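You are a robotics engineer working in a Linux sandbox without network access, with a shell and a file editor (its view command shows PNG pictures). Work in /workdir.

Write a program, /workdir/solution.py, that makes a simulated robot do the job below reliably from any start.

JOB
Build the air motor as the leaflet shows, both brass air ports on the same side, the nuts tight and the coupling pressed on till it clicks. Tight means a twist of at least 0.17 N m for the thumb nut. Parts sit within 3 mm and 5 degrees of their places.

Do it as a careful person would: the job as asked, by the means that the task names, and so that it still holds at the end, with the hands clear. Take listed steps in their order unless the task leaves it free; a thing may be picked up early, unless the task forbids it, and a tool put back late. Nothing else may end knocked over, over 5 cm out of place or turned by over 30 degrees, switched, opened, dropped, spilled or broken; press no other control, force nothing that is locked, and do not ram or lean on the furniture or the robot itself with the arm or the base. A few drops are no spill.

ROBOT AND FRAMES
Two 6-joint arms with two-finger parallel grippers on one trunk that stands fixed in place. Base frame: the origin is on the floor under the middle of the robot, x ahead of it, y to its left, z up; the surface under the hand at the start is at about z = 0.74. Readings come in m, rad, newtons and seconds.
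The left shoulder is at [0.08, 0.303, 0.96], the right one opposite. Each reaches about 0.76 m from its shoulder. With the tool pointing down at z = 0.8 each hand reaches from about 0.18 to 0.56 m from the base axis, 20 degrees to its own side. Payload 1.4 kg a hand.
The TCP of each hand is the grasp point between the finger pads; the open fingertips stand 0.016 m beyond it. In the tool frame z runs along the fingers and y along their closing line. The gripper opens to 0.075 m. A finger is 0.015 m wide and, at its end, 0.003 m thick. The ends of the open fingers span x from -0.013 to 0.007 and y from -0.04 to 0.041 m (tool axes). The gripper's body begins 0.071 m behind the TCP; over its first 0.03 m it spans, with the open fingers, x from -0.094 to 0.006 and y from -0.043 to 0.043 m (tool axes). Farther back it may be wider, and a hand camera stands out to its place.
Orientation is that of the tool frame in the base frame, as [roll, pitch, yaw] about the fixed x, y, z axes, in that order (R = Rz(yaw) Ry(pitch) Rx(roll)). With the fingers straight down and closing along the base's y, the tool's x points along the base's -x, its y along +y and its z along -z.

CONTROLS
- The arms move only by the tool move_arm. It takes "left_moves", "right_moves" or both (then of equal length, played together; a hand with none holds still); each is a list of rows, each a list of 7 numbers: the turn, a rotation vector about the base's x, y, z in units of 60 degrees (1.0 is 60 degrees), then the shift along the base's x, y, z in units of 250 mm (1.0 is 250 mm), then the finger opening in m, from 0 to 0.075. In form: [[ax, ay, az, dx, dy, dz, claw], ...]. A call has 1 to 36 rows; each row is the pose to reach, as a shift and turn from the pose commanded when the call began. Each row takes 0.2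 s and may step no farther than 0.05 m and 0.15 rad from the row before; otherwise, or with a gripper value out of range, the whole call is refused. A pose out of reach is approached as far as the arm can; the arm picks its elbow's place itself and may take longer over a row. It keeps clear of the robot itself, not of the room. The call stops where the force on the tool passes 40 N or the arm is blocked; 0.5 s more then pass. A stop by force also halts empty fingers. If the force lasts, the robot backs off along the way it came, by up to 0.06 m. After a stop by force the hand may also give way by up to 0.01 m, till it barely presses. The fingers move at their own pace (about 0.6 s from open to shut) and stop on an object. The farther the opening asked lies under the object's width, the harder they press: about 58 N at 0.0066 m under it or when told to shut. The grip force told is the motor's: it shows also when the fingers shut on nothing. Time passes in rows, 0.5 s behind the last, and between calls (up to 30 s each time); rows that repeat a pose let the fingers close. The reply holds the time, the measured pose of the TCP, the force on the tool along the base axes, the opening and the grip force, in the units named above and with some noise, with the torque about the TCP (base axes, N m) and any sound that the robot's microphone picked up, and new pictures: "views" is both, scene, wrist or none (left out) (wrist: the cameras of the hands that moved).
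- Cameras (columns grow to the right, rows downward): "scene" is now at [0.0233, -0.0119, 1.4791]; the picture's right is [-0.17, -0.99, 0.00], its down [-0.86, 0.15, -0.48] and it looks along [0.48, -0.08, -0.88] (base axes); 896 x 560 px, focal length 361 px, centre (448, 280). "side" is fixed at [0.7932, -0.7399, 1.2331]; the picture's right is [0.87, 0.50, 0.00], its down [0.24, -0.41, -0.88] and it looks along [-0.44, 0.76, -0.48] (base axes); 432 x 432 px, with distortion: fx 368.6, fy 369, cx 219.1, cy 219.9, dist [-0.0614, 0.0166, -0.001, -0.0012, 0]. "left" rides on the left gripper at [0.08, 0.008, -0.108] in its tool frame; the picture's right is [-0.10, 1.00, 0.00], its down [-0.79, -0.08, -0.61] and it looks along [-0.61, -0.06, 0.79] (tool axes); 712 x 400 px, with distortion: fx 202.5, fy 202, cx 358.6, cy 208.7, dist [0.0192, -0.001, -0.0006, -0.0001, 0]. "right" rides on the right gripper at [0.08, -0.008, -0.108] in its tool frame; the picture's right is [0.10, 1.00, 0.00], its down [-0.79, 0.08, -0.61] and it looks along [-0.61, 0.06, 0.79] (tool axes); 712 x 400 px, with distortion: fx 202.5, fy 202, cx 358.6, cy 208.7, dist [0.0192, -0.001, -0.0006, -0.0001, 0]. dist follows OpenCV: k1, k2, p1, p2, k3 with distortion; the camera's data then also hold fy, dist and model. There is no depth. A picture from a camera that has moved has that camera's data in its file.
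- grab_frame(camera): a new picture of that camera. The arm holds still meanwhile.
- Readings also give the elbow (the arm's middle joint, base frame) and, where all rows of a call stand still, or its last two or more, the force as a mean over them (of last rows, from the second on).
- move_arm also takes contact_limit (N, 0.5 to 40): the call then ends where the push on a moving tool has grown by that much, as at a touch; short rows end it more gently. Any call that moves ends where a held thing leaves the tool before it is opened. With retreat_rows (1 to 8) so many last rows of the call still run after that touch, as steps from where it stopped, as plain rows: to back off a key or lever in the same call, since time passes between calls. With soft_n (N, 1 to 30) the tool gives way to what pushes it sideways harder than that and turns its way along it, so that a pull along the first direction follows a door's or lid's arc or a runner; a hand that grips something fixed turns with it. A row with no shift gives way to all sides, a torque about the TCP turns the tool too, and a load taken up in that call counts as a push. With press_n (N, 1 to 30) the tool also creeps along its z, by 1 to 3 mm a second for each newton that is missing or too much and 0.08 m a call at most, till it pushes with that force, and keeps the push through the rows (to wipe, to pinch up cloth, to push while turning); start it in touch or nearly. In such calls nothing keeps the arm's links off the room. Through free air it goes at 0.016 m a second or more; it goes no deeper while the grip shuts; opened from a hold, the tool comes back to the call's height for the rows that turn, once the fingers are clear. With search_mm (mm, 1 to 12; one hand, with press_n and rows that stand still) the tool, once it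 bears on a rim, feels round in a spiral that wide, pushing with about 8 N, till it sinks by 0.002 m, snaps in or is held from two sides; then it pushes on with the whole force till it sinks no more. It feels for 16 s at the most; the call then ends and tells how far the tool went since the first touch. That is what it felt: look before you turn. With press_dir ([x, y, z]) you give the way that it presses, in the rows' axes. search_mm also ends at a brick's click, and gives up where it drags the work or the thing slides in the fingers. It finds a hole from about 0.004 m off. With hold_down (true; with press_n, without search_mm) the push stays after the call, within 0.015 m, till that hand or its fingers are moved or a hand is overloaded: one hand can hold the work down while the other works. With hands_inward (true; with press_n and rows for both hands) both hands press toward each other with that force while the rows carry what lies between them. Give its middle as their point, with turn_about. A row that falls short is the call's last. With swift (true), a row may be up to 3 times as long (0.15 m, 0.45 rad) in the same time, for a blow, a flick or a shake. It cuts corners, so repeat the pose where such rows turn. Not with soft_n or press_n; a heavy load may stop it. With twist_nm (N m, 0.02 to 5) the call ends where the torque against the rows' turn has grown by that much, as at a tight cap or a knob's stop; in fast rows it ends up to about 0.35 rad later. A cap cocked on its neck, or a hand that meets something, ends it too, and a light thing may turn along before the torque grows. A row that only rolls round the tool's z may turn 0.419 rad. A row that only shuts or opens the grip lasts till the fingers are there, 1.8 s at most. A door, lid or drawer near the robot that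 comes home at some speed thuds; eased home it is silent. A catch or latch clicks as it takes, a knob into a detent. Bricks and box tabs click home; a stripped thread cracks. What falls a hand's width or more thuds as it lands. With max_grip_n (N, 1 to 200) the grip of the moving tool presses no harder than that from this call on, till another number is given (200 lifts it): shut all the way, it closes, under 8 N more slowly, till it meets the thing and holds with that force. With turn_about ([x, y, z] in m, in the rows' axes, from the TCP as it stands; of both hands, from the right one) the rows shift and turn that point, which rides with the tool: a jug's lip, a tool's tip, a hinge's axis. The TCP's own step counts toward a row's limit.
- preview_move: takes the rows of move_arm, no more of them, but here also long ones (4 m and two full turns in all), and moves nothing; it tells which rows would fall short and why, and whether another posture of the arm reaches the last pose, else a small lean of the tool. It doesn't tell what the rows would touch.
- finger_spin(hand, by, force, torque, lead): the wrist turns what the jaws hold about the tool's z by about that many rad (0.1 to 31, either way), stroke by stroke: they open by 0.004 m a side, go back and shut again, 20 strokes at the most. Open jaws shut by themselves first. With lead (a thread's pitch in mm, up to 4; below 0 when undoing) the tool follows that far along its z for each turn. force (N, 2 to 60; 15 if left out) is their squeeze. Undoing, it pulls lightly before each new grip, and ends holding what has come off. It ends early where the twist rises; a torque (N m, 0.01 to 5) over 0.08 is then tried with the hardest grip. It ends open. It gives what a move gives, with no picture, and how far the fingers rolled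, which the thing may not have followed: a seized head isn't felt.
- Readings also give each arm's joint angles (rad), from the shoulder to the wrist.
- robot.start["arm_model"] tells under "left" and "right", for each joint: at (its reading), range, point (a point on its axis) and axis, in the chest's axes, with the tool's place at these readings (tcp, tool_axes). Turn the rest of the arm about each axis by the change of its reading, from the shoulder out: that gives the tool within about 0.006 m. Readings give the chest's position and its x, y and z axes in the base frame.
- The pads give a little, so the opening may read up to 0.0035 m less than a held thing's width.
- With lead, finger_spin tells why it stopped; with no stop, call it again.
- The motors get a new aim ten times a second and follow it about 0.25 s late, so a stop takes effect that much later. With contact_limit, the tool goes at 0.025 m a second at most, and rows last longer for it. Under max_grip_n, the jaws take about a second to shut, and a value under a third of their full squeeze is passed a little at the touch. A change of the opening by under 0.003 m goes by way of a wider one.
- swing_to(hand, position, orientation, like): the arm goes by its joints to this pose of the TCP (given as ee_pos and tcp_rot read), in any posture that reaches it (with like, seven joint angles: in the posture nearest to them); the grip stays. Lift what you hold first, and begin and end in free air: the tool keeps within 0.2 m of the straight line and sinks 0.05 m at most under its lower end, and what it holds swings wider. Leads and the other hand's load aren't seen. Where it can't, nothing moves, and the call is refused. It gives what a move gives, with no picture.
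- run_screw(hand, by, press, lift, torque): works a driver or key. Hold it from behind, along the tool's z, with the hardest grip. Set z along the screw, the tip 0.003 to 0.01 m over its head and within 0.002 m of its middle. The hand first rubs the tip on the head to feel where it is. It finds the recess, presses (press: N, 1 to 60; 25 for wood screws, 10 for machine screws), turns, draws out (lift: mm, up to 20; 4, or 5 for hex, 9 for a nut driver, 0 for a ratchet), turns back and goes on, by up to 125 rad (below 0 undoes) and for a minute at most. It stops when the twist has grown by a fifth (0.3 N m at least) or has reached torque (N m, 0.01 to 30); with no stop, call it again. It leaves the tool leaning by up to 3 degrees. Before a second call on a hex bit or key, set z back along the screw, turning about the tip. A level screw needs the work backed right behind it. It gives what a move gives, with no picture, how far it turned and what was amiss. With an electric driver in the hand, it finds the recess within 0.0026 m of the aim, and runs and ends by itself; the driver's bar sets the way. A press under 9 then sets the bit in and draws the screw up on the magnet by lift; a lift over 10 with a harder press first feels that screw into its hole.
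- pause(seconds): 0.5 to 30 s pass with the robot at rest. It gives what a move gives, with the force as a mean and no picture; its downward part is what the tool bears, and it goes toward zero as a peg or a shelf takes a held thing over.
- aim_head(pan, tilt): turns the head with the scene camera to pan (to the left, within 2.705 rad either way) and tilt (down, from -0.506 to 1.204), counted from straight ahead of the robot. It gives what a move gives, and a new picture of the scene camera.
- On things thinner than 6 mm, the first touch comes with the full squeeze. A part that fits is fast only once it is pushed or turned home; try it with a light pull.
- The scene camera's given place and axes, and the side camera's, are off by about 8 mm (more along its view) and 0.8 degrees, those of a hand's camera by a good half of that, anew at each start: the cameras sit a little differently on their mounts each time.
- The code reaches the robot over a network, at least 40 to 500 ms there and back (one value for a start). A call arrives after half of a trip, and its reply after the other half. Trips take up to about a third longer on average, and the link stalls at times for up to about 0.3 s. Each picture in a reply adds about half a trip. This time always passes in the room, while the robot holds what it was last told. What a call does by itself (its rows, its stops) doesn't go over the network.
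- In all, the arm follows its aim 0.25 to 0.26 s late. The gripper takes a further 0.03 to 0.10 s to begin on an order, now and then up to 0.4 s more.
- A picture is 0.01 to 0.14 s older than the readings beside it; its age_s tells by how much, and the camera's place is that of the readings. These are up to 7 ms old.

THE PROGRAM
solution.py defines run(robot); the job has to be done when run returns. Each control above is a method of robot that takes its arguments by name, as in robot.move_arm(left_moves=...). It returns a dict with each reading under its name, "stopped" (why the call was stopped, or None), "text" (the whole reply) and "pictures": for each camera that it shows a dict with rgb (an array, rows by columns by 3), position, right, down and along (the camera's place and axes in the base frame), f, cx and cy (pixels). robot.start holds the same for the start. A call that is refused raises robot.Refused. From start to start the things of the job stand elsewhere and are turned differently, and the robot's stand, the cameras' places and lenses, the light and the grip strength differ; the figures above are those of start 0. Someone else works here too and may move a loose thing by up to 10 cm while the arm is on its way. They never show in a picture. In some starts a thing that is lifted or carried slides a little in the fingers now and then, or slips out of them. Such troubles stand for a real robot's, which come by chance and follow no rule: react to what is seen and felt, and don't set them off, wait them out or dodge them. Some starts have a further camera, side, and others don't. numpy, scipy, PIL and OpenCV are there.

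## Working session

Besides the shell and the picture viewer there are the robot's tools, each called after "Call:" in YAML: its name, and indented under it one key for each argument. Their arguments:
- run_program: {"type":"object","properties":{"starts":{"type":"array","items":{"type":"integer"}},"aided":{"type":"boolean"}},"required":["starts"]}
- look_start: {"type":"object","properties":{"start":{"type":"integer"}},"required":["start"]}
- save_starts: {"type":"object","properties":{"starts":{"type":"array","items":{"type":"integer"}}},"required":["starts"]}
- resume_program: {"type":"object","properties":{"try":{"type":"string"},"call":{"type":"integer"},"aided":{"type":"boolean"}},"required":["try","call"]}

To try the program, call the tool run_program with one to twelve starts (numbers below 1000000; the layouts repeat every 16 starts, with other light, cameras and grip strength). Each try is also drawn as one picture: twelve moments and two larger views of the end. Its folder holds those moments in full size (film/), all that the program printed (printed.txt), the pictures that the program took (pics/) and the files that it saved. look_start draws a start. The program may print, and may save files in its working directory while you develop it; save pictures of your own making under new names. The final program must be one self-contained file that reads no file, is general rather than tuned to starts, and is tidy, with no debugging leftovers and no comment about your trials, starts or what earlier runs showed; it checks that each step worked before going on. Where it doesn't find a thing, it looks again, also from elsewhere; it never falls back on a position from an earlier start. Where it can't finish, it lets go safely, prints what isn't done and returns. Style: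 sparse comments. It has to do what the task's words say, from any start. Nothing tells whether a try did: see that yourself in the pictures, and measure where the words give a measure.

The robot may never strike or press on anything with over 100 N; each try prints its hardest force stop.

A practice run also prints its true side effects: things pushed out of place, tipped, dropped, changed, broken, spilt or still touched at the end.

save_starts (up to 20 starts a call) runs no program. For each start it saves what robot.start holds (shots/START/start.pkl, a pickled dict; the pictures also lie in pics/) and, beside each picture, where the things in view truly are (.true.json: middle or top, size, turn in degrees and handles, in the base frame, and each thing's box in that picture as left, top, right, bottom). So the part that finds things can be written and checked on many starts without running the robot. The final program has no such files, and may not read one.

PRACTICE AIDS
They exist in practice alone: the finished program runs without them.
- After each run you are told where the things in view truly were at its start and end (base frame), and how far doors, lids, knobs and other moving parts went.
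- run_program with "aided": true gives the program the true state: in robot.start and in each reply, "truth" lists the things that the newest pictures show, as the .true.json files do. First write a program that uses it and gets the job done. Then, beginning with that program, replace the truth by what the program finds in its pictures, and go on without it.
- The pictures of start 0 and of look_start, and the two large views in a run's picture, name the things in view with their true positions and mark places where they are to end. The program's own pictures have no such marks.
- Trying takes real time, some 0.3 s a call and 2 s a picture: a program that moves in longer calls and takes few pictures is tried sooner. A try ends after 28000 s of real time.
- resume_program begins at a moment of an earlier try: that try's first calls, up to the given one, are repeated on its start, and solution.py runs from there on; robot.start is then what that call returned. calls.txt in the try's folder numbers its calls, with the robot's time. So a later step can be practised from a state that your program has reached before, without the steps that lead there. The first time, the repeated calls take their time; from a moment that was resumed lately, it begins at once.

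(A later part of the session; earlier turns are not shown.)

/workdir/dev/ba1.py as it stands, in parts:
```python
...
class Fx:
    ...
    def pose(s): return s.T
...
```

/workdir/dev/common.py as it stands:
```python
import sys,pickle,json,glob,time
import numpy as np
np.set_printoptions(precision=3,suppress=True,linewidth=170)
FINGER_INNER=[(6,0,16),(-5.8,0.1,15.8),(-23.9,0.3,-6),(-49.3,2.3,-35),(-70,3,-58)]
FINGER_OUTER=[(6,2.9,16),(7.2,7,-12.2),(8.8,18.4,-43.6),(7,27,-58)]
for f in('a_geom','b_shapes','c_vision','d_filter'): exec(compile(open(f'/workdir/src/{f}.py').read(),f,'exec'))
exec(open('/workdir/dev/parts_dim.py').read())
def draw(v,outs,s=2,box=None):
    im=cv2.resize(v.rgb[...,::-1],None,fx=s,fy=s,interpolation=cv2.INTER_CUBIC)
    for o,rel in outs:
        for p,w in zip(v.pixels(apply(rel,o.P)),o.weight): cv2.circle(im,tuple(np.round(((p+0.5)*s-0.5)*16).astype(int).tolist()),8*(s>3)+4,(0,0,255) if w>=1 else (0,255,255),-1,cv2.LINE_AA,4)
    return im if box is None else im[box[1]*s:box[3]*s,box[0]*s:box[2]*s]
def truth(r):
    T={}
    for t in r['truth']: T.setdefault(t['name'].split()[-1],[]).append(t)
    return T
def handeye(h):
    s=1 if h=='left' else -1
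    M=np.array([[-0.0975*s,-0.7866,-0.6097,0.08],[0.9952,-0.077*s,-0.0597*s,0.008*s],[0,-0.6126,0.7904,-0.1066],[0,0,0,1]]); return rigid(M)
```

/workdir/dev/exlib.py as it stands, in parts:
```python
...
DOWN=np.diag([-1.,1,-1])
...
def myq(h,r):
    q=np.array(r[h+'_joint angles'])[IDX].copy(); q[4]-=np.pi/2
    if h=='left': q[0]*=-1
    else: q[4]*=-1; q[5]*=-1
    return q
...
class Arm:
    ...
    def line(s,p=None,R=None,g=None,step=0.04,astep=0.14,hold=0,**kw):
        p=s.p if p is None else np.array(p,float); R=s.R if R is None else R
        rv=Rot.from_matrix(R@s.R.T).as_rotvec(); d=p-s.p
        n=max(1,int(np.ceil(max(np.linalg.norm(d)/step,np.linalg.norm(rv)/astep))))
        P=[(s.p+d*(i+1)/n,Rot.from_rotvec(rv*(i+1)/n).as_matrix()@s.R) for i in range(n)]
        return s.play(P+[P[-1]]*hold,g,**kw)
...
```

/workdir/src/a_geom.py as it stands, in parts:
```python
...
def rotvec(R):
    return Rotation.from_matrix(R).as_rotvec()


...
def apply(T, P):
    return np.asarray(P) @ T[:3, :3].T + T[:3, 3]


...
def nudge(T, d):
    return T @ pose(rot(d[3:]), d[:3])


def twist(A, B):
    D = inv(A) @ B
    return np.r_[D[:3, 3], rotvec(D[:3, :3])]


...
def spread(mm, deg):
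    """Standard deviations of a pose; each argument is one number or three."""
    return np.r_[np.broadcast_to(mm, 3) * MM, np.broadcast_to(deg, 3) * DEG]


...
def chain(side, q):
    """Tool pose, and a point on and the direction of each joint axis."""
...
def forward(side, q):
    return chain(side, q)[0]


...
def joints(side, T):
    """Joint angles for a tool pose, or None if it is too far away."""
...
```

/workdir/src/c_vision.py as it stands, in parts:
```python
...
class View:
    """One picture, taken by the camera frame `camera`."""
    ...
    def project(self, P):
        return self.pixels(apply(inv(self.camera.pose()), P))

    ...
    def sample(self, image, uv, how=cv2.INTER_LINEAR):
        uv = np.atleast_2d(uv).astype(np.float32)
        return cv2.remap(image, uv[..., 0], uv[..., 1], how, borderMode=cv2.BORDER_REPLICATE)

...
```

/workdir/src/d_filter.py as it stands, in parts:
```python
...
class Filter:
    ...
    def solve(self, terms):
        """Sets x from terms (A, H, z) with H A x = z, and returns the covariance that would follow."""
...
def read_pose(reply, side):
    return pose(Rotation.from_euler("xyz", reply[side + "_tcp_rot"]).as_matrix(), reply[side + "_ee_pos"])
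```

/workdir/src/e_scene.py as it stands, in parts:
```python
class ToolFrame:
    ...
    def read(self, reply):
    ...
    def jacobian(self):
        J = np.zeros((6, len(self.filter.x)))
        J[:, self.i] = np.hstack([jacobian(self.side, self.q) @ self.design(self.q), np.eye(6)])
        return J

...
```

```bash
cd /workdir; cat > dev/err1.py <<'E'
exec(open('/workdir/dev/common.py').read())
from scipy.optimize import least_squares
B=pickle.load(open('w/ba1.pkl','rb'))
def sagm(h,q):
    T,points,axes=chain(h,q); hand=apply(T,[-0.04,0,-0.11]); s=np.zeros((6,6))
    s[1,0]=np.cross(0.3*points[2]+0.4*points[3]+0.3*hand-points[1],-UP)@axes[1]/0.3
    s[2,1]=np.cross(0.5*points[3]+0.4*hand-0.9*points[2],-UP)@axes[2]/0.25
    s[3,2],s[4,3],s[5,4]=(np.cross(hand-points[k],-UP)@axes[k]/0.1 for k in(3,4,5))
    return s[:,:5]
for h in SHOULDER:
    V=[v for v in B['views'] if v['h']==h]; he=B['he'][h]
    print(h,len(V))
    for v in V:
        Tt=v['cam']@inv(he); J=jacobian(h,v['q']); dq=np.zeros(6)
        for _ in range(4): dq+=np.linalg.solve(jacobian(h,v['q']+dq),twist(forward(h,v['q']+dq),Tt))
        print('%3d'%v['i'],np.round(v['q']/DEG,0),'dq',np.round(dq/DEG,2),'sd',np.round(np.sqrt(np.diag(v['cov']))[[0,3]]*[1e3,57],2))
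    for name,nf in(('fixed',0),('sag',1),('sag+scale',2),('sag+sin',3)):
      for mount in(0,1):
        def des(q):
            M=[np.eye(6)]
            if nf>=1: M.append(sagm(h,q))
            if nf==2: M.append(np.diag(q))
            if nf==3: M+= [np.diag(np.sin(q)),np.diag(np.cos(q))]
            return np.hstack(M)
        n=des(V[0]['q']).shape[1]
        def f(x,raw=False):
            r=np.array([twist(nudge(forward(h,v['q']+des(v['q'])@x[:n]),x[n:]*mount),v['cam']@inv(he)) for v in V])
            if raw: return r
            return np.r_[(r/spread(0.5,0.2)).ravel(),x[:n]/(4*DEG),x[n:]/spread(3,2)]
        s=least_squares(f,np.zeros(n+6),loss='soft_l1'); r=f(s.x,True)
        print(name,mount,'rms',np.round(np.sqrt((r**2).mean(0))*[1e3,1e3,1e3,57,57,57],2),np.round(s.x[:n]/DEG,1),np.round(s.x[n:]*[1e3,1e3,1e3,57,57,57],1))
E
python3 dev/err1.py
```

```text
left 30
  4 [-57.  32. 112.  36.  -0. -54.] dq [ 0.   -0.7   1.02 -1.46 -1.89 -0.93] sd [0.19 0.07]
  6 [-36.  39.  98.  43.  -0.  15.] dq [ 0.37 -1.14  1.69 -2.01 -1.86 -1.31] sd [0.2  0.05]
  8 [-44.  26. 122.  14.  -9. -25.] dq [ 0.32 -0.97  1.33 -1.65 -1.62 -1.16] sd [0.18 0.05]
 10 [-35.  25. 123.  17.  14.  43.] dq [ 0.29 -1.28  1.57 -1.71 -1.87 -1.27] sd [0.17 0.04]
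 12 [-41.   1. 153. -14.   0.   0.] dq [ 0.34 -1.7   1.33 -1.03 -1.7  -1.37] sd [0.24 0.04]
 14 [-39.  22. 135.   1. -34. -55.] dq [ 0.32 -1.1   1.31 -1.58 -1.58 -1.39] sd [0.15 0.04]
 16 [-23.  38. 102.  40.  -0. -55.] dq [ 0.48 -1.08  1.42 -1.6  -1.88 -1.31] sd [0.2  0.07]
 18 [-3. 47. 85. 47. -0. 15.] dq [ 0.82 -1.44  2.22 -2.49 -2.16 -1.74] sd [0.18 0.04]
 20 [-12.  34. 109.  19.  -9. -24.] dq [ 0.92 -1.32  1.62 -1.62 -1.99 -1.65] sd [0.19 0.03]
 22 [ -1.  32. 111.  21.  14.  41.] dq [ 1.   -1.35  1.68 -1.89 -2.52 -1.92] sd [0.16 0.08]
 24 [ -7.  22. 131. -14.  -0.   0.] dq [ 1.01 -1.47  1.66 -1.63 -2.36 -1.8 ] sd [0.35 0.05]
 26 [ -7.  24. 125.   8. -34. -53.] dq [ 0.98 -1.29  1.34 -1.19 -2.09 -1.83] sd [0.2  0.04]
 28 [-44.  48.  82.  49.  -0. -57.] dq [ 0.38 -0.85  1.56 -1.86 -2.03 -1.17] sd [0.15 0.04]
 30 [-28.  53.  57.  69.   0.  16.] dq [ 0.49 -1.83  3.09 -2.76 -1.86 -1.3 ] sd [0.21 0.07]
 32 [-33.  36.  98.  29.  -9. -27.] dq [ 0.55 -1.13  1.68 -1.88 -1.75 -1.36] sd [0.22 0.05]
 34 [-29.  37.  98.  31.  14.  45.] dq [ 0.42 -1.31  1.88 -1.96 -1.93 -1.4 ] sd [0.16 0.06]
 36 [-32.  29. 124. -12.  -0.   0.] dq [ 0.61 -1.16  1.65 -1.73 -1.87 -1.59] sd [0.19 0.04]
 38 [-27.  33. 112.  15. -35. -58.] dq [ 0.49 -1.1   1.46 -1.53 -1.81 -1.64] sd [0.16 0.05]
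 40 [-24.  72.  37.  71.  -0. -59.] dq [ 0.58 -2.37  4.72 -3.55 -2.55 -1.6 ] sd [0.18 0.09]
 42 [-14.  53.  66.  44.  -9. -27.] dq [ 0.61 -1.57  2.65 -2.35 -2.01 -1.57] sd [0.21 0.05]
 44 [-9. 59. 61. 45. 14. 44.] dq [ 0.23 -4.38  7.79 -6.72 -0.45 -0.71] sd [0.65 0.34]
 46 [-13.  50.  88.   2.   0.   0.] dq [ 0.87 -1.4   2.35 -2.27 -2.26 -1.75] sd [0.16 0.07]
 48 [ -7.  44.  87.  30. -36. -59.] dq [ 0.85 -1.22  1.71 -1.51 -2.08 -1.84] sd [0.24 0.05]
 50 [-34.  67.  27.  68. -10. -28.] dq [ 0.33 -3.42  6.65 -4.29 -1.79 -1.41] sd [0.24 0.08]
 52 [-33.  70.  22.  75.  15.  48.] dq [ 0.44 -4.67  9.35 -5.69 -2.06 -1.44] sd [0.19 0.1 ]
 54 [-34.  33.  97.  10.   0.   0.] dq [ 0.6  -1.2   1.85 -1.8  -1.89 -1.63] sd [0.19 0.07]
 56 [-24.  49.  66.  48. -37. -63.] dq [ 0.5  -1.46  2.41 -2.09 -1.79 -1.45] sd [0.21 0.06]
  6 [-27.  21. 114.  30.   4.  17.] dq [ 0.62 -1.37  1.53 -1.56 -1.94 -1.31] sd [0.25 0.05]
 31 [-30.  25. 101.  53.  -0.  -0.] dq [ 0.5  -1.35  1.59 -1.82 -1.83 -1.15] sd [0.44 0.07]
 60 [-30.  26. 101.  53.   0.   0.] dq [ 0.4  -1.29  1.56 -1.85 -1.95 -1.11] sd [0.43 0.07]
fixed 0 rms [1.61 1.55 1.29 0.17 0.49 0.2 ] [ 0.6 -1.1  1.5 -1.7 -2.  -1.5] [0. 0. 0. 0. 0. 0.]
fixed 1 rms [1.43 1.59 1.07 0.2  0.47 0.21] [ 0.5 -0.7  1.4 -1.8 -1.9 -1.2] [-0.3  0.2 -2.2  0.  -0.2  0.2]
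sag 0 rms [1.08 1.38 1.06 0.16 0.54 0.2 ] [ 0.6 -2.   1.4 -1.8 -2.  -1.5  0.7  0.2  0.3  0.8 -0. ] [0. 0. 0. 0. 0. 0.]
sag 1 rms [1.02 1.25 1.06 0.18 0.52 0.22] [ 0.6 -1.9  1.3 -1.5 -2.  -1.2  0.7  0.3  0.4  1.6 -0.1] [-0.6  0.   0.3  0.  -0.3  0.3]
sag+scale 0 rms [0.44 0.76 0.89 0.22 0.54 0.22] [ 0.8 -1.   3.  -2.1 -1.9 -1.4 -0.6 -0.4  0.8  3.8 -0.   0.6  0.5 -0.5  0.2  1.5  0. ] [0. 0. 0. 0. 0. 0.]
sag+scale 1 rms [0.39 0.76 0.87 0.22 0.51 0.23] [ 0.7 -0.7  2.9 -2.  -1.9 -1.2 -0.7 -0.4  0.7  0.9 -0.   0.6  0.5 -0.5  0.2  0.   0.1] [-0.3  0.4 -0.6  0.1 -0.2  0.2]
sag+sin 0 rms [0.48 0.76 0.85 0.18 0.54 0.22] [ 0.9 -2.3  1.5 -2.1 -3.9 -1.5 -2.2  1.4  0.1  5.1 -0.   0.7  3.6 -0.9 -0.2  1.7  0.  -0.1  1.5  0.5  0.5  2.   0. ] [0. 0. 0. 0. 0. 0.]
sag+sin 1 rms [0.44 0.74 0.84 0.18 0.52 0.23] [ 0.7 -1.9  1.4 -1.8 -4.2 -1.3 -2.1  1.4  0.   0.6 -0.1  0.7  3.2 -0.8 -0.2 -0.8  0.1  0.1  1.3  0.5  0.3  2.4  0. ] [-0.7  0.3 -0.3  0.1 -0.3  0.2]
right 15
 59 [  2.  42.  91.  46.  -0. -57.] dq [-0.4   2.71 -4.5   4.99 -0.7  -4.69] sd [0.29 0.16]
 61 [18. 51. 72. 57.  0. 16.] dq [-0.75  3.13 -5.17  5.27 -0.93 -4.42] sd [0.24 0.12]
 63 [ 12.  35. 105.  21.  -9. -26.] dq [-0.72  2.39 -3.75  4.73 -0.47 -4.22] sd [0.19 0.1 ]
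 65 [ 18.  35. 105.  26.  14.  45.] dq [-0.9   2.31 -3.5   4.84 -0.83 -4.16] sd [0.19 0.06]
 67 [ 15.  21. 135. -17.  -0.  -0.] dq [-0.97  2.19 -3.07  4.42  0.01 -4.01] sd [0.21 0.08]
 69 [ 22.  28. 120.  15. -37. -62.] dq [-1.21  1.9  -2.45  2.94 -0.27 -3.35] sd [0.21 0.13]
 73 [13. 73. 24. 71. 15. 48.] dq [-0.58  0.16  3.55  2.56 -0.95 -4.59] sd [0.19 0.07]
 75 [13. 53. 78.  8.  0. -0.] dq [-0.46  2.89 -4.53  5.73 -0.33 -4.38] sd [0.14 0.09]
 77 [ 15.  62.  58.  39. -35. -56.] dq [-0.69  3.69 -6.48  5.87 -0.43 -4.15] sd [0.21 0.13]
 81 [  1.  56.  67.  39.  -9. -26.] dq [-0.25  3.6  -6.32  6.2  -0.47 -4.82] sd [0.21 0.21]
 83 [ 5. 47. 73. 45. 15. 46.] dq [-0.46  3.33 -5.52  5.79 -0.7  -4.72] sd [0.21 0.06]
 85 [ 4. 47. 93. -0.  0.  0.] dq [-0.26  2.59 -4.54  5.68 -0.35 -4.72] sd [0.15 0.11]
 87 [  6.  45.  89.  24. -34. -55.] dq [-0.61  2.5  -4.21  4.64 -0.05 -4.25] sd [0.39 0.39]
 15 [50. 36. 89. 55.  0. 48.] dq [-1.55  2.2  -2.37  3.9  -1.23 -3.73] sd [0.32 0.06]
 27 [  39.   27.  104.   49.    0. -111.] dq [-1.48  2.15 -2.46  4.03 -1.39 -3.65] sd [0.35 0.07]
fixed 0 rms [4.8  3.65 3.03 0.55 0.67 0.22] [-0.6  2.4 -3.8  4.8 -0.7 -4.5] [0. 0. 0. 0. 0. 0.]
fixed 1 rms [4.72 3.55 2.89 0.48 0.53 0.24] [-0.5  2.3 -3.4  4.5 -1.  -4.1] [-0.6  0.8  0.2 -0.5  0.3  0.4]
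sag 0 rms [5.15 3.13 3.1  0.58 0.69 0.23] [-0.6  1.6 -1.2  4.9 -0.7 -4.5  0.9 -3.7  0.5  0.2 -0. ] [0. 0. 0. 0. 0. 0.]
sag 1 rms [4.92 3.09 2.91 0.53 0.53 0.23] [-0.4  0.7 -0.3  5.  -1.1 -4.2  1.3 -4.3  0.6  1.1 -0. ] [-0.6  0.6  2.3 -0.5  0.2  0.5]
sag+scale 0 rms [2.84 1.8  3.69 0.34 0.42 0.39] [-0.2  2.4 -3.6  0.2 -0.7 -4.5 -2.4 -4.3  5.7  0.7 -0.1 -1.7  4.1  1.8  5.5  0.2 -0.1] [0. 0. 0. 0. 0. 0.]
sag+scale 1 rms [2.69 1.86 3.44 0.28 0.31 0.41] [-0.1  2.1 -4.4  1.  -1.2 -4.4 -2.5 -2.8  5.2 -8.6 -0.1 -1.8  4.   1.9  4.8 -5.1  0. ] [-2.5  1.9  1.6 -0.6 -0.1  0.2]
sag+sin 0 rms [2.79 1.78 1.8  0.34 0.47 0.38] [-0.4  6.4 -3.6  5.  -1.6 -4.   4.4  2.3  3.1  4.2 -0.  -2.1 -8.3 -2.   2.5  1.6 -0.   0.3 -4.8 -2.3 -3.5  0.8 -0.6] [0. 0. 0. 0. 0. 0.]
sag+sin 1 rms [2.67 1.78 1.6  0.27 0.33 0.35] [ 0.3  7.5 -4.   4.3 -1.1 -3.7  3.9  2.6  2.9 -2.8 -0.  -2.2 -8.4 -1.5  2.4 -2.   0.2 -0.3 -5.6 -2.2 -2.5 -0.  -0.7] [-2.   1.4  0.3 -0.4  0.2  0.3]
```

```bash
cd /workdir; cat > dev/err2.py <<'E'
exec(open('/workdir/dev/common.py').read())
from scipy.optimize import least_squares
B=pickle.load(open('w/ba1.pkl','rb'))
exec(open('dev/err1.py').read().split("for h in SHOULDER")[0].split("'rb'))")[1])
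def fkp(h,q,L):
    A=rz(q[0]); sh=SHOULDER[h]+(0.02+L[0])*A[:,0]+L[4]*A[:,1]
    el=sh+A@ry(q[1])@[0,0,UPPER+L[1]]; wr=el+A@ry(q[1]+q[2]-np.pi/2)@(FORE+[L[2],0,0]); Bm=A@ry(q[1]+q[2]+q[3]-np.pi)
    c=wr-(WRIST+L[3])*Bm[:,2]; R=Bm@rx(q[4])@rz(q[5])@DOWN
    return pose(R,c+R@HAND)
for h in SHOULDER:
    V=[v for v in B['views'] if v['h']==h and v['i']!=44]; he=B['he'][h]; print(h)
    for use in('o m','o m bt','o m bt br','o m L','o m bt s','o m L s','o m bt br L s','o m bt s k','o m bt br L s k','m bt br','m bt br s','o m bt s h1','o m bt s h2'):
        u=use.split()
        pri=np.r_[np.full(6,4*DEG)*('o' in u),spread(2,1)*('m' in u),np.full(3,8*MM)*('bt' in u),np.full(3,2*DEG)*('br' in u),np.full(5,5*MM)*('L' in u),np.full(5,2*DEG)*('s' in u),np.full(6,0.02)*('k' in u),np.full(12,1*DEG)*('h1' in u or 'h2' in u)]
        on=pri>0; m=2 if 'h2' in u else 1
        def f(y,raw=False):
            x=np.zeros(len(pri)); x[on]=y*pri[on]; r=[]
            for v in V:
                q=v['q']; T=fkp(h,q+x[:6]+sagm(h,q)@x[23:28]+x[28:34]*q+x[34:40]*np.sin(m*q)+x[40:46]*np.cos(m*q),x[18:23])
                T=pose(None,SHOULDER[h]+x[12:15])@pose(rot(x[15:18]))@pose(None,-SHOULDER[h])@T
                r.append(twist(nudge(T,x[6:12]),v['cam']@inv(he)))
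            r=np.array(r)
            if raw: return r,x
            return np.r_[(r/spread(0.4,0.15)).ravel(),y]
        s=least_squares(f,np.zeros(on.sum())); r,x=f(s.x,True)
        print('%-16s'%use,'rms',np.round(np.sqrt((r**2).mean(0))*[1e3,1e3,1e3,57,57,57],2),'o',np.round(x[:6]/DEG,1),'m',np.round(x[6:12]*[1e3,1e3,1e3,57,57,57],1))
        print('        ',*[(k,np.round(x[a:b]*c,1).tolist()) for k,a,b,c in(('bt',12,15,1e3),('br',15,18,57.3),('L',18,23,1e3),('s',23,28,57.3),('k',28,34,100)) if k in u])
E
python3 dev/err2.py
```

```text
left
o m              rms [1.27 1.37 0.99 0.27 0.25 0.16] o [ 0.6 -0.5  1.1 -1.5 -2.  -1.4] m [-0.4  0.  -2.3 -0.1 -0.3  0.1]
        
o m bt           rms [0.46 0.72 0.57 0.15 0.19 0.11] o [ 0.5  0.2  0.  -1.6 -1.9 -1.4] m [-0.4  0.4 -1.9  0.1 -0.   0. ]
         ('bt', [-5.3, 2.3, 1.0])
o m bt br        rms [0.34 0.68 0.34 0.12 0.18 0.1 ] o [ 0.5  0.8 -0.1 -1.5 -2.2 -1.4] m [-0.5  0.5 -2.1  0.1 -0.  -0. ]
         ('bt', [-6.1, 1.9, 0.9]) ('br', [0.1, -0.5, 0.1])
o m L            rms [0.73 1.   0.72 0.14 0.18 0.1 ] o [ 0.7  0.2  0.1 -1.6 -1.9 -1.6] m [-1.1  0.4 -3.2  0.1 -0.   0. ]
         ('L', [-4.9, -0.5, -1.1, 0.8, -1.7])
o m bt s         rms [0.42 0.68 0.54 0.13 0.16 0.11] o [ 0.5 -0.9  0.4 -1.3 -1.9 -1.4] m [-0.6  0.4 -1.   0.1 -0.1  0. ]
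         ('bt', [-4.5, 2.0, -1.0]) ('s', [0.5, -0.2, 0.3, 0.7, -0.0])
o m L s          rms [0.71 1.   0.7  0.13 0.16 0.11] o [ 0.7 -0.4  0.2 -1.4 -1.9 -1.6] m [-1.2  0.4 -2.   0.1 -0.1  0. ]
         ('L', [-4.7, -0.2, -0.8, 1.3, -1.5]) ('s', [0.3, -0.0, 0.4, 1.0, -0.0])
o m bt br L s    rms [0.32 0.66 0.27 0.09 0.12 0.11] o [ 0.5 -0.1  0.2 -1.3 -2.2 -1.4] m [-0.6  0.5 -0.4  0.  -0.2 -0. ]
         ('bt', [-5.8, 1.7, -0.9]) ('br', [0.1, -0.6, 0.1]) ('L', [0.9, 0.2, -0.3, -0.8, 0.4]) ('s', [0.4, -0.1, 0.3, 1.2, -0.0])
o m bt s k       rms [0.39 0.67 0.52 0.13 0.16 0.11] o [ 0.5  0.2  0.4 -1.8 -1.9 -1.4] m [-0.5  0.4 -0.8  0.1 -0.1  0. ]
         ('bt', [-4.5, 2.0, 1.4]) ('s', [-0.6, 0.2, 0.5, 0.9, -0.0]) ('k', [-0.0, 1.0, -0.1, 0.3, 0.1, 0.0])
o m bt br L s k  rms [0.32 0.66 0.25 0.09 0.12 0.1 ] o [ 0.4  0.3  0.  -1.7 -2.2 -1.4] m [-0.6  0.5 -0.2  0.  -0.2 -0. ]
         ('bt', [-6.2, 1.9, 0.6]) ('br', [0.1, -0.6, 0.1]) ('L', [2.0, -0.2, -0.5, -0.8, 0.4]) ('s', [-0.1, 0.1, 0.5, 1.2, -0.0]) ('k', [-0.1, 0.6, 0.2, 0.4, -0.1, 0.1])
m bt br          rms [1.36 1.43 2.15 0.49 0.65 0.29] o [0. 0. 0. 0. 0. 0.] m [-2.4  0.7 -2.5  1.  -0.8  1.5]
         ('bt', [-3.9, -0.2, -6.2]) ('br', [-0.9, -0.4, 0.3])
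m bt br s        rms [1.34 1.12 1.76 0.37 0.7  0.26] o [0. 0. 0. 0. 0. 0.] m [-1.6  0.8 -2.7  1.  -0.5  1.3]
         ('bt', [-6.7, 1.9, -5.9]) ('br', [-0.9, -0.4, 0.2]) ('s', [0.6, -1.2, 0.0, 0.2, -0.1])
o m bt s h1      rms [0.38 0.63 0.5  0.11 0.15 0.11] o [ 0.8  0.3  0.4 -1.9 -3.8 -1.5] m [-0.8  0.3 -0.8  0.1 -0.2  0. ]
         ('bt', [-4.8, 1.9, 1.2]) ('s', [-0.1, 0.1, 0.5, 1.0, -0.0])
o m bt s h2      rms [0.38 0.62 0.5  0.11 0.15 0.11] o [ 0.6 -0.2  0.1 -1.6 -2.5 -1.4] m [-0.9  0.3 -0.8  0.1 -0.2  0. ]
         ('bt', [-5.1, 2.0, 0.9]) ('s', [0.3, 0.0, 0.5, 0.6, -0.0])
right
o m              rms [4.08 3.55 2.84 0.51 0.53 0.21] o [-0.6  2.5 -3.7  4.8 -1.4 -4.8] m [-0.1  2.7  0.2 -0.9  0.3 -0.2]
        
o m bt           rms [3.71 2.81 2.81 0.4  0.52 0.24] o [ 0.5  2.5 -3.3  4.7 -1.2 -5.5] m [ 0.2  1.6 -1.4 -0.4  0.   0. ]
         ('bt', [5.3, -8.7, -0.2])
o m bt br        rms [3.51 2.59 2.37 0.39 0.67 0.2 ] o [ 0.3  5.5 -4.   4.7 -0.5 -5.4] m [ 0.1  1.4 -2.  -0.2 -0.   0.1]
         ('bt', [2.8, -8.7, 0.9]) ('br', [0.1, -2.4, 0.1])
o m L            rms [3.96 2.91 2.44 0.41 0.49 0.27] o [ 0.8  2.9 -4.1  4.9 -1.1 -5.8] m [ 0.1  1.8 -0.5 -0.2  0.2  0. ]
         ('L', [-4.1, 4.4, -1.6, 3.6, -12.3])
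o m bt s         rms [2.98 2.26 3.01 0.46 0.46 0.23] o [ 0.2 -6.8  1.9  8.3 -1.2 -5.2] m [-0.9  1.4 -2.4 -0.4  0.1  0.1]
         ('bt', [8.3, -5.2, -28.0]) ('s', [4.8, -6.4, 0.8, 0.0, -0.1])
o m L s          rms [3.52 2.66 2.11 0.48 0.67 0.29] o [ 0.9  1.8  0.5  5.  -1.2 -5.8] m [ 0.1  1.6  0.5 -0.3 -0.1  0.1]
         ('L', [5.4, -0.1, -10.4, 6.3, -12.6]) ('s', [1.0, -5.9, 1.4, 0.8, -0.1])
o m bt br L s    rms [2.21 1.63 1.27 0.39 0.45 0.19] o [ 0.3 -5.8  5.2  9.1  0.  -5.4] m [-0.9  0.4 -0.9 -0.2 -0.   0.3]
         ('bt', [13.3, -2.2, -44.2]) ('br', [-0.8, -1.3, 0.1]) ('L', [8.4, -2.8, -16.1, -8.9, -3.1]) ('s', [5.3, -12.0, 0.9, 1.1, -0.1])
o m bt s k       rms [2.3  1.43 2.07 0.24 0.32 0.25] o [ 0.8  6.2  4.7 -1.2 -0.9 -5.4] m [-0.6  0.7  1.2  0.  -0.3  0.2]
         ('bt', [7.8, -9.0, 10.4]) ('s', [-6.2, -5.9, 5.5, -4.3, -0.0]) ('k', [-1.5, 8.1, -1.4, 6.9, -4.8, 0.0])
o m bt br L s k  rms [1.85 1.33 0.99 0.09 0.19 0.09] o [ 0.3  0.9  3.  -0.4 -0.2 -5.2] m [ 0.   0.1  1.4 -0.  -0.1  0.3]
         ('bt', [12.7, -2.4, -25.5]) ('br', [-0.4, -1.1, 0.1]) ('L', [11.6, 1.2, -21.5, -6.9, -2.5]) ('s', [-0.8, -8.9, 7.1, 0.3, -0.0]) ('k', [-0.0, 4.6, 2.3, 10.3, -0.9, -0.0])
m bt br          rms [5.02 4.34 2.79 0.67 0.83 0.33] o [0. 0. 0. 0. 0. 0.] m [ 2.1  7.2  1.  -0.3  0.6  5.7]
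         ('bt', [8.6, -7.4, 20.2]) ('br', [-2.0, 2.7, 0.4])
m bt br s        rms [4.86 3.8  3.01 0.53 0.51 0.26] o [0. 0. 0. 0. 0. 0.] m [ 1.7  6.8  4.4 -0.2  0.3  5.5]
         ('bt', [10.8, -5.6, 18.0]) ('br', [-1.3, 0.3, 0.3]) ('s', [1.1, 1.2, 1.2, 1.2, -0.1])
o m bt s h1      rms [2.29 1.54 1.35 0.15 0.34 0.29] o [-0.3  8.6 -1.8  1.3 -2.1 -4.8] m [-0.4  0.9  1.7 -0.1 -0.   0.1]
         ('bt', [3.6, -7.3, 10.6]) ('s', [-0.3, 1.9, 3.3, -1.0, -0.0])
o m bt s h2      rms [1.36 1.17 1.51 0.23 0.31 0.4 ] o [-0.5  0.9 -9.7  3.5 -1.3 -4.7] m [ 0.1  1.   1.1 -0.2  0.4  0.1]
         ('bt', [-1.1, -5.3, 5.4]) ('s', [4.2, 6.9, 2.1, 1.8, -0.0])
```

```bash
cd /workdir; cat > dev/err3.py <<'E'
exec(open('dev/err2.py').read().split("for h in SHOULDER:\n    V=")[0])
exec(open('dev/exlib.py').read().split('def myq')[1].split('def keep')[0].join(['IDX=[0,1,3,4,5,6]\ndef myq','']))
L=pickle.load(open('runs/003_start12/log.pkl','rb'))
for i in range(58,len(L)):
    l=L[i]
    if l['kind']=='move': print(i,np.round(myq('right',l)/DEG,1),np.round((joints('right',read_pose(l,'right'))-myq('right',l))/DEG,2),np.round((np.array(l['right_ee_pos'])-l['cp'])*1e3,1),l['stopped'],l['right_wrist_force'],l['right_joint angles'][2])
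h='right'
V=[v for v in B['views'] if v['h']==h]; he=B['he'][h]
u='o m bt br s'.split()
pri=np.r_[np.full(6,4*DEG)*('o' in u),spread(1,0.3)*('m' in u),np.full(3,6*MM)*('bt' in u),np.full(3,0.5*DEG)*('br' in u),np.full(5,5*MM)*('L' in u),np.full(5,0.5*DEG)*('s' in u)]
on=pri>0
def f(y,raw=False):
    x=np.zeros(len(pri)); x[on]=y*pri[on]; r=[]
    for v in V:
        q=v['q']; T=fkp(h,q+x[:6]+sagm(h,q)@x[23:28],x[18:23])
        T=pose(None,SHOULDER[h]+x[12:15])@pose(rot(x[15:18]))@pose(None,-SHOULDER[h])@T
        T=nudge(T,x[6:12]); U=v['cam']@inv(he)
        r.append(np.r_[U[:3,3]-T[:3,3],rotvec(U[:3,:3]@T[:3,:3].T)])
    r=np.array(r)
    if raw: return r,x
    return np.r_[(r/spread(0.4,0.15)).ravel(),y]
s=least_squares(f,np.zeros(on.sum()),loss='soft_l1');s=least_squares(f,s.x,loss='cauchy'); r,x=f(s.x,True)
for v,e in zip(V,r): print(v['i'],np.round(v['q']/DEG),np.round(e*[1e3,1e3,1e3,57,57,57],1))
print(np.round(x[:6]/DEG,1),x[6:12]*1e3,x[12:15]*1e3,x[15:18]/DEG,x[23:]/DEG)
E
python3 dev/err3.py
```

```text
58 [  1.7  42.   91.2  46.4  -0.  -57.2] [-0.02  0.02 -0.02  0.03 -0.04 -0.01] [0.7 0.6 2.4] None [-1.1, -0.2, 0.7] 0.0
60 [18.4 51.2 71.6 56.6  0.2 16. ] [-0.03  0.    0.02  0.04 -0.05 -0.05] [ 1.3 -0.5  3.1] None [0.2, 0.1, 0.9] 0.0
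62 [ 12.4  35.3 105.2  21.2  -8.8 -26.4] [ 0.02 -0.02  0.05 -0.06 -0.05 -0.07] [0.8 1.7 2.7] None [-0.7, -1.2, 0.8] 0.0
64 [ 17.7  35.2 105.   25.7  14.1  44.6] [-0.01  0.01 -0.04  0.03  0.11  0.05] [ 1.2 -0.2  2.5] None [-0.4, -1.0, 0.1] 0.0
66 [ 14.6  21.4 135.3 -16.9  -0.   -0. ] [-0.02 -0.03  0.07 -0.07 -0.01 -0.  ] [0.1 1.  2.3] None [-1.8, -0.8, 3.5] 0.0
68 [ 22.5  28.  119.6  14.9 -36.5 -62.3] [-0.08 -0.04 -0.02 -0.01 -0.01  0.06] [ 0.9 -0.2  2.2] None [1.1, 0.4, 1.5] 0.0
70 [ 11.9  74.1  21.9  64.2  -9.9 -28.1] [ 0.    0.09 -0.11 -0.01  0.12  0.01] [ 7.5  2.3 12.4] None [-7.4, -1.5, 1.7] 0.0
72 [12.8 72.8 24.2 70.8 14.7 47.6] [ 0.04  0.01 -0.07  0.06  0.02 -0.03] [-4.4 -2.5 -2.3] None [-6.1, -2.2, -2.0] 0.0
74 [12.6 52.9 78.   7.8  0.3 -0. ] [-0.02  0.05 -0.    0.1  -0.07 -0.  ] [5.4 2.8 9.4] None [4.0, -0.4, 1.4] 0.0
76 [ 15.4  62.3  58.   38.5 -34.8 -56.2] [-0.    0.11 -0.12  0.19 -0.03 -0.05] [1.1 0.1 3.9] None [0.5, 0.1, -0.4] 0.0
78 [ -7.5  65.1  49.8  64.6  -0.4 -58.8] [ 0.06 -0.05  0.12 -0.02 -0.02  0.02] [ 2.3 -1.4  4.3] None [9.0, -0.2, -0.1] 0.0
80 [  1.1  56.2  66.8  38.7  -9.  -26. ] [-0.   -0.02  0.01  0.07  0.12  0.03] [1.  0.  4.4] None [0.5, -1.3, 0.2] 0.0
82 [ 5.4 47.3 73.3 45.5 14.5 46.2] [-0.02 -0.08  0.16 -0.11  0.02 -0.  ] [ 0.9 -1.1  2.7] None [-0.1, 0.3, 0.3] 0.0
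84 [ 4.  47.  93.2 -0.4 -0.   0.1] [-0.06  0.01 -0.02 -0.07  0.02 -0.  ] [0.9 2.1 3.1] None [-0.3, 0.4, 0.8] 0.0
86 [  5.7  45.4  89.   23.6 -34.4 -55. ] [-0.    0.08  0.02  0.03 -0.09 -0.07] [ 1.7 -0.5  3.4] None [0.3, -0.7, 1.2] 0.0
88 [-32.6   2.  109.4  68.5   0.1  32.7] [-0.03  0.03 -0.03  0.01 -0.02  0.01] [ 1.7 -0.7  0. ] None [1.4, -0.3, 0.7] 0.0
59 [  2.  42.  91.  46.  -0. -57.] [ 0. -0. -0.  0. -0.  0.]
61 [18. 51. 72. 57.  0. 16.] [ 0.4 -0.1 -0.1  0.  -0.1 -0. ]
63 [ 12.  35. 105.  21.  -9. -26.] [-0.   0.2  0.1  0.   0.1  0.1]
65 [ 18.  35. 105.  26.  14.  45.] [-0.1 -0.5 -0.  -0.  -0.1 -0. ]
67 [ 15.  21. 135. -17.  -0.  -0.] [ 0.2  0.7 -0.   0.1 -0.   0.1]
69 [ 22.  28. 120.  15. -37. -62.] [-0.4 -0.1 -0.2  0.   0.   0.1]
73 [13. 73. 24. 71. 15. 48.] [-20.9  -6.1 -13.5  -0.7   2.4  -0.1]
75 [13. 53. 78.  8.  0. -0.] [-2.1  0.5 -1.9 -0.1  0.2  0.1]
77 [ 15.  62.  58.  39. -35. -56.] [-0.1 -1.   0.2 -0.1 -0.1 -0.1]
81 [  1.  56.  67.  39.  -9. -26.] [-0.4  0.4 -0.3 -0.  -0.  -0. ]
83 [ 5. 47. 73. 45. 15. 46.] [-0.  -1.  -0.  -0.  -0.  -0.1]
85 [ 4. 47. 93. -0.  0.  0.] [ 0.1  1.2  0.1  0.  -0.   0. ]
87 [  6.  45.  89.  24. -34. -55.] [ 0.1 -0.8  0.2  0.1 -0.1  0. ]
15 [50. 36. 89. 55.  0. 48.] [ 1.   0.2  0.   0.   0.1 -0.1]
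27 [  39.   27.  104.   49.    0. -111.] [ 0.1 -0.2  0.1 -0.1  0.1  0.1]
[ 0.1  0.7 -0.4  3.3 -0.3 -5.2] [-0.447 -0.064  0.162  0.042 -1.398  0.268] [12.867 -3.022 -1.942] [-0.242 -1.025  0.   ] [ 0.292  0.495  0.595  1.203 -0.   ]
```

```bash
cd /workdir; python3 - <<'E'
import pickle,cv2,numpy as np
L=pickle.load(open('runs/004_start12/log.pkl','rb'))
ims=[list(L[i]['pictures'].values())[0]['rgb'][...,::-1] for i in(6,10,14,18,22,26)]
g=lambda a:np.clip(255*(a/255.)**0.6,0,255).astype(np.uint8)
cv2.imwrite('w/a.png',g(np.vstack([np.hstack(ims[i:i+2]) for i in(0,2,4)])))
print(L[5]['text'])
E
```

```text
clock: 10.4
left_ee_pos: [0.3703, 0.1396, 0.8308]
left_tcp_rot: [-3.134, 0.262, 2.977]
left_wrist_force: [0.8, 0.1, 0.1]
left_torque: [-0.03, 0.05, 0.05]
left_finger_gap: 0.0
left_finger_force: 42.4
left_joint angles: [0.475, 0.368, 0.0, 1.993, 0.529, 1.644, 0.3]
left_elbow: [0.1658, 0.2456, 1.2063]
right_ee_pos: [0.3308, -0.0303, 0.8412]
right_tcp_rot: [3.136, 0.004, -3.138]
right_wrist_force: [-2.3, -1.4, -0.2]
right_torque: [-0.04, 0.01, 0.03]
right_finger_gap: 0.04
right_finger_force: 0.0
right_joint angles: [0.709, 0.641, 0.0, 1.536, 0.96, 1.569, 0.703]
right_elbow: [0.1945, -0.1855, 1.1728]
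left joints allow a turn about the tool's z of: [0.349, -1.745]
chest position: [-0.0002, 0.0001, 0.96]
chest axes: [[1.0, 0.0, 0.0], [0.0, 1.0, 0.0], [0.0, 0.0, 1.0]]
head pan, tilt: [0.11, 1.082]
```

View /workdir/w/a.png

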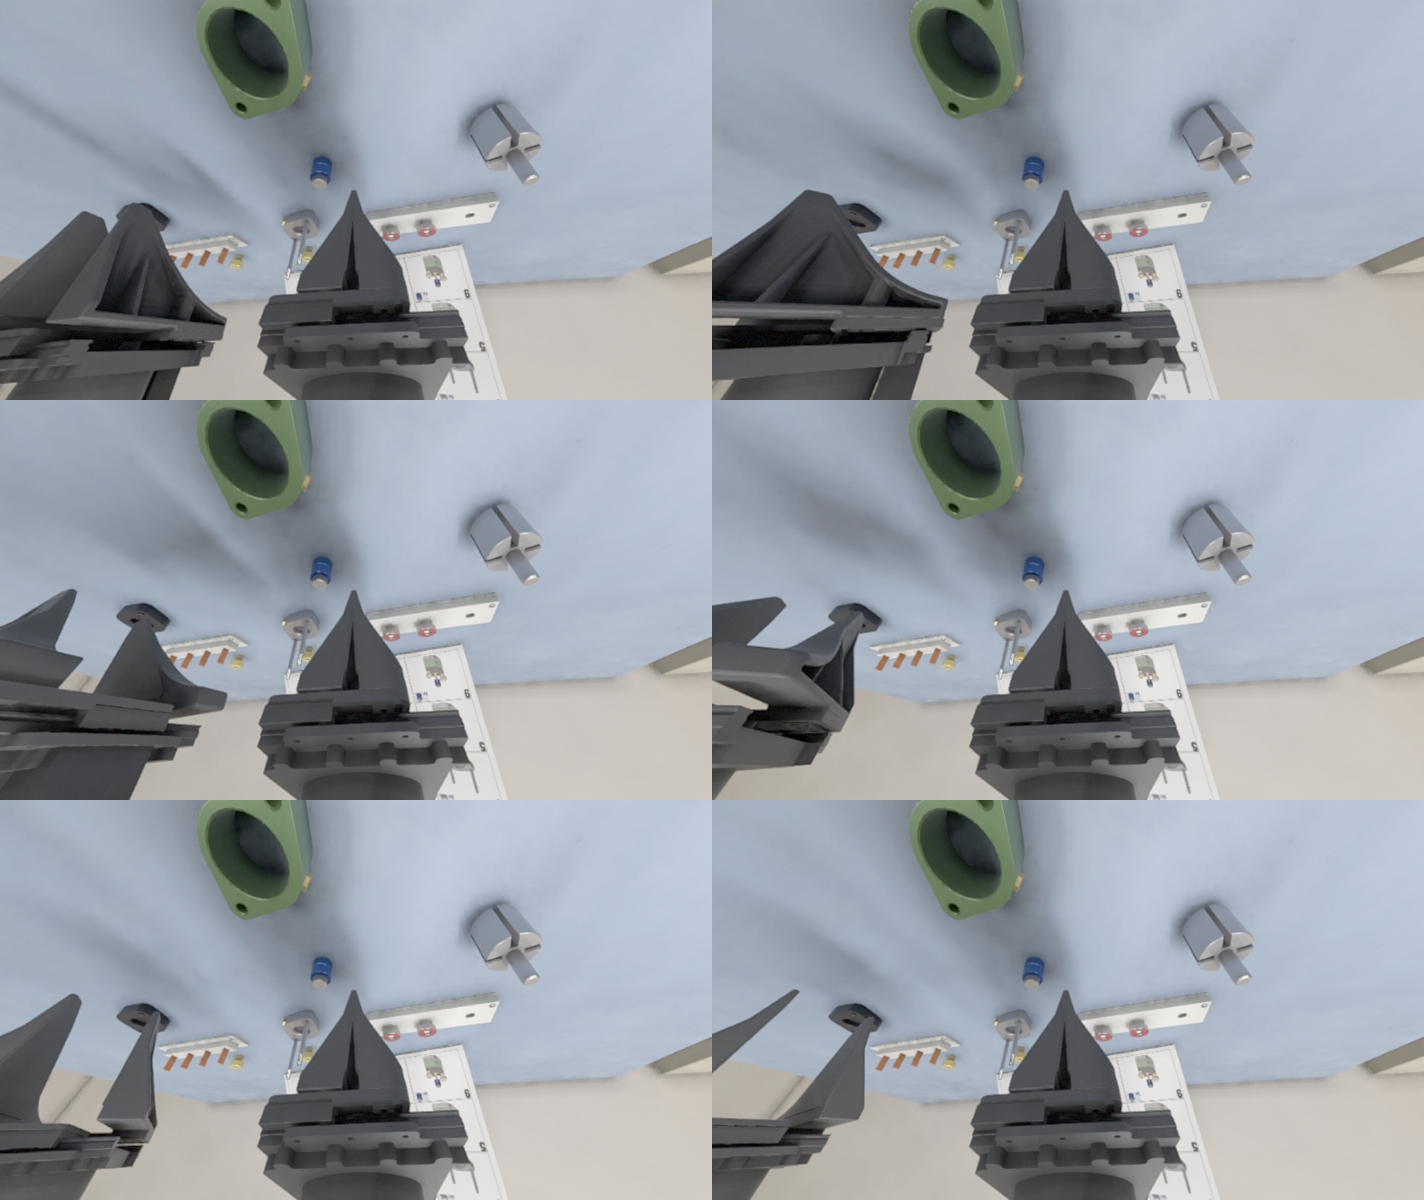

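View /workdir/start0/pics/000_side.png

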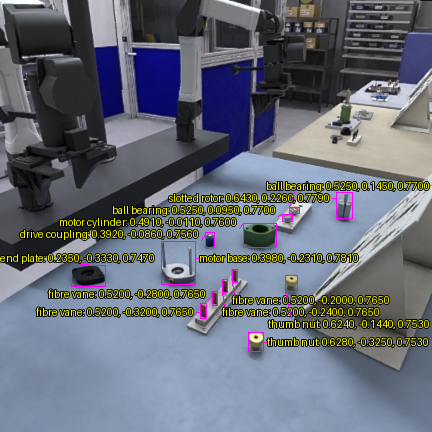

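```bash
cd /workdir; cat > dev/rect.py <<'E'
exec(open('/workdir/dev/common.py').read())
B=pickle.load(open('w/ba1.pkl','rb'))
class Fx:
    def __init__(s,T): s.T=T
    def pose(s): return s.T
def rect(i,z,x0,x1,y0,y1,s=4):
    v=[v for v in B['views'] if v['i']==i][0]; V=View(v['pic'],Fx(v['cam']))
    Y,X=np.meshgrid(np.arange(y1,y0,-1/s),np.arange(x1,x0,-1/s)); uv=V.project(np.dstack([X,Y,X*0+z])*MM)
    im=np.ascontiguousarray(V.sample(V.rgb,uv,cv2.INTER_CUBIC)[...,::-1])
    for y in range(y0//10*10+10,y1,10): cv2.line(im,((y1-y)*s,0),((y1-y)*s,8),(0,0,255),1); (y%20==0) and cv2.putText(im,str(y),((y1-y)*s-12,20),0,0.35,(0,0,255))
    for x in range(x0//10*10+10,x1,10): cv2.line(im,(0,(x1-x)*s),(8,(x1-x)*s),(0,0,255),1); cv2.putText(im,str(x),(10,(x1-x)*s+4),0,0.35,(0,0,255))
    cv2.putText(im,'%d z%d cam %s'%(i,z,np.round(v['cam'][:3,3]*1e3)),(100,im.shape[0]-5),0,0.45,(0,0,0))
    return im
rows=[np.hstack([rect(42,z,480,570,50,290,3) for z in(740,756)]),np.hstack([rect(46,z,480,570,50,290,3) for z in(740,756)]),
 np.hstack([rect(83,z,475,565,-330,-90,3) for z in(744,758)]),np.hstack([rect(85,z,475,565,-330,-90,3) for z in(744,758)])]
cv2.imwrite('w/a.png',np.vstack(rows))
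E
python3 dev/rect.py
```

```text
(no output)
```

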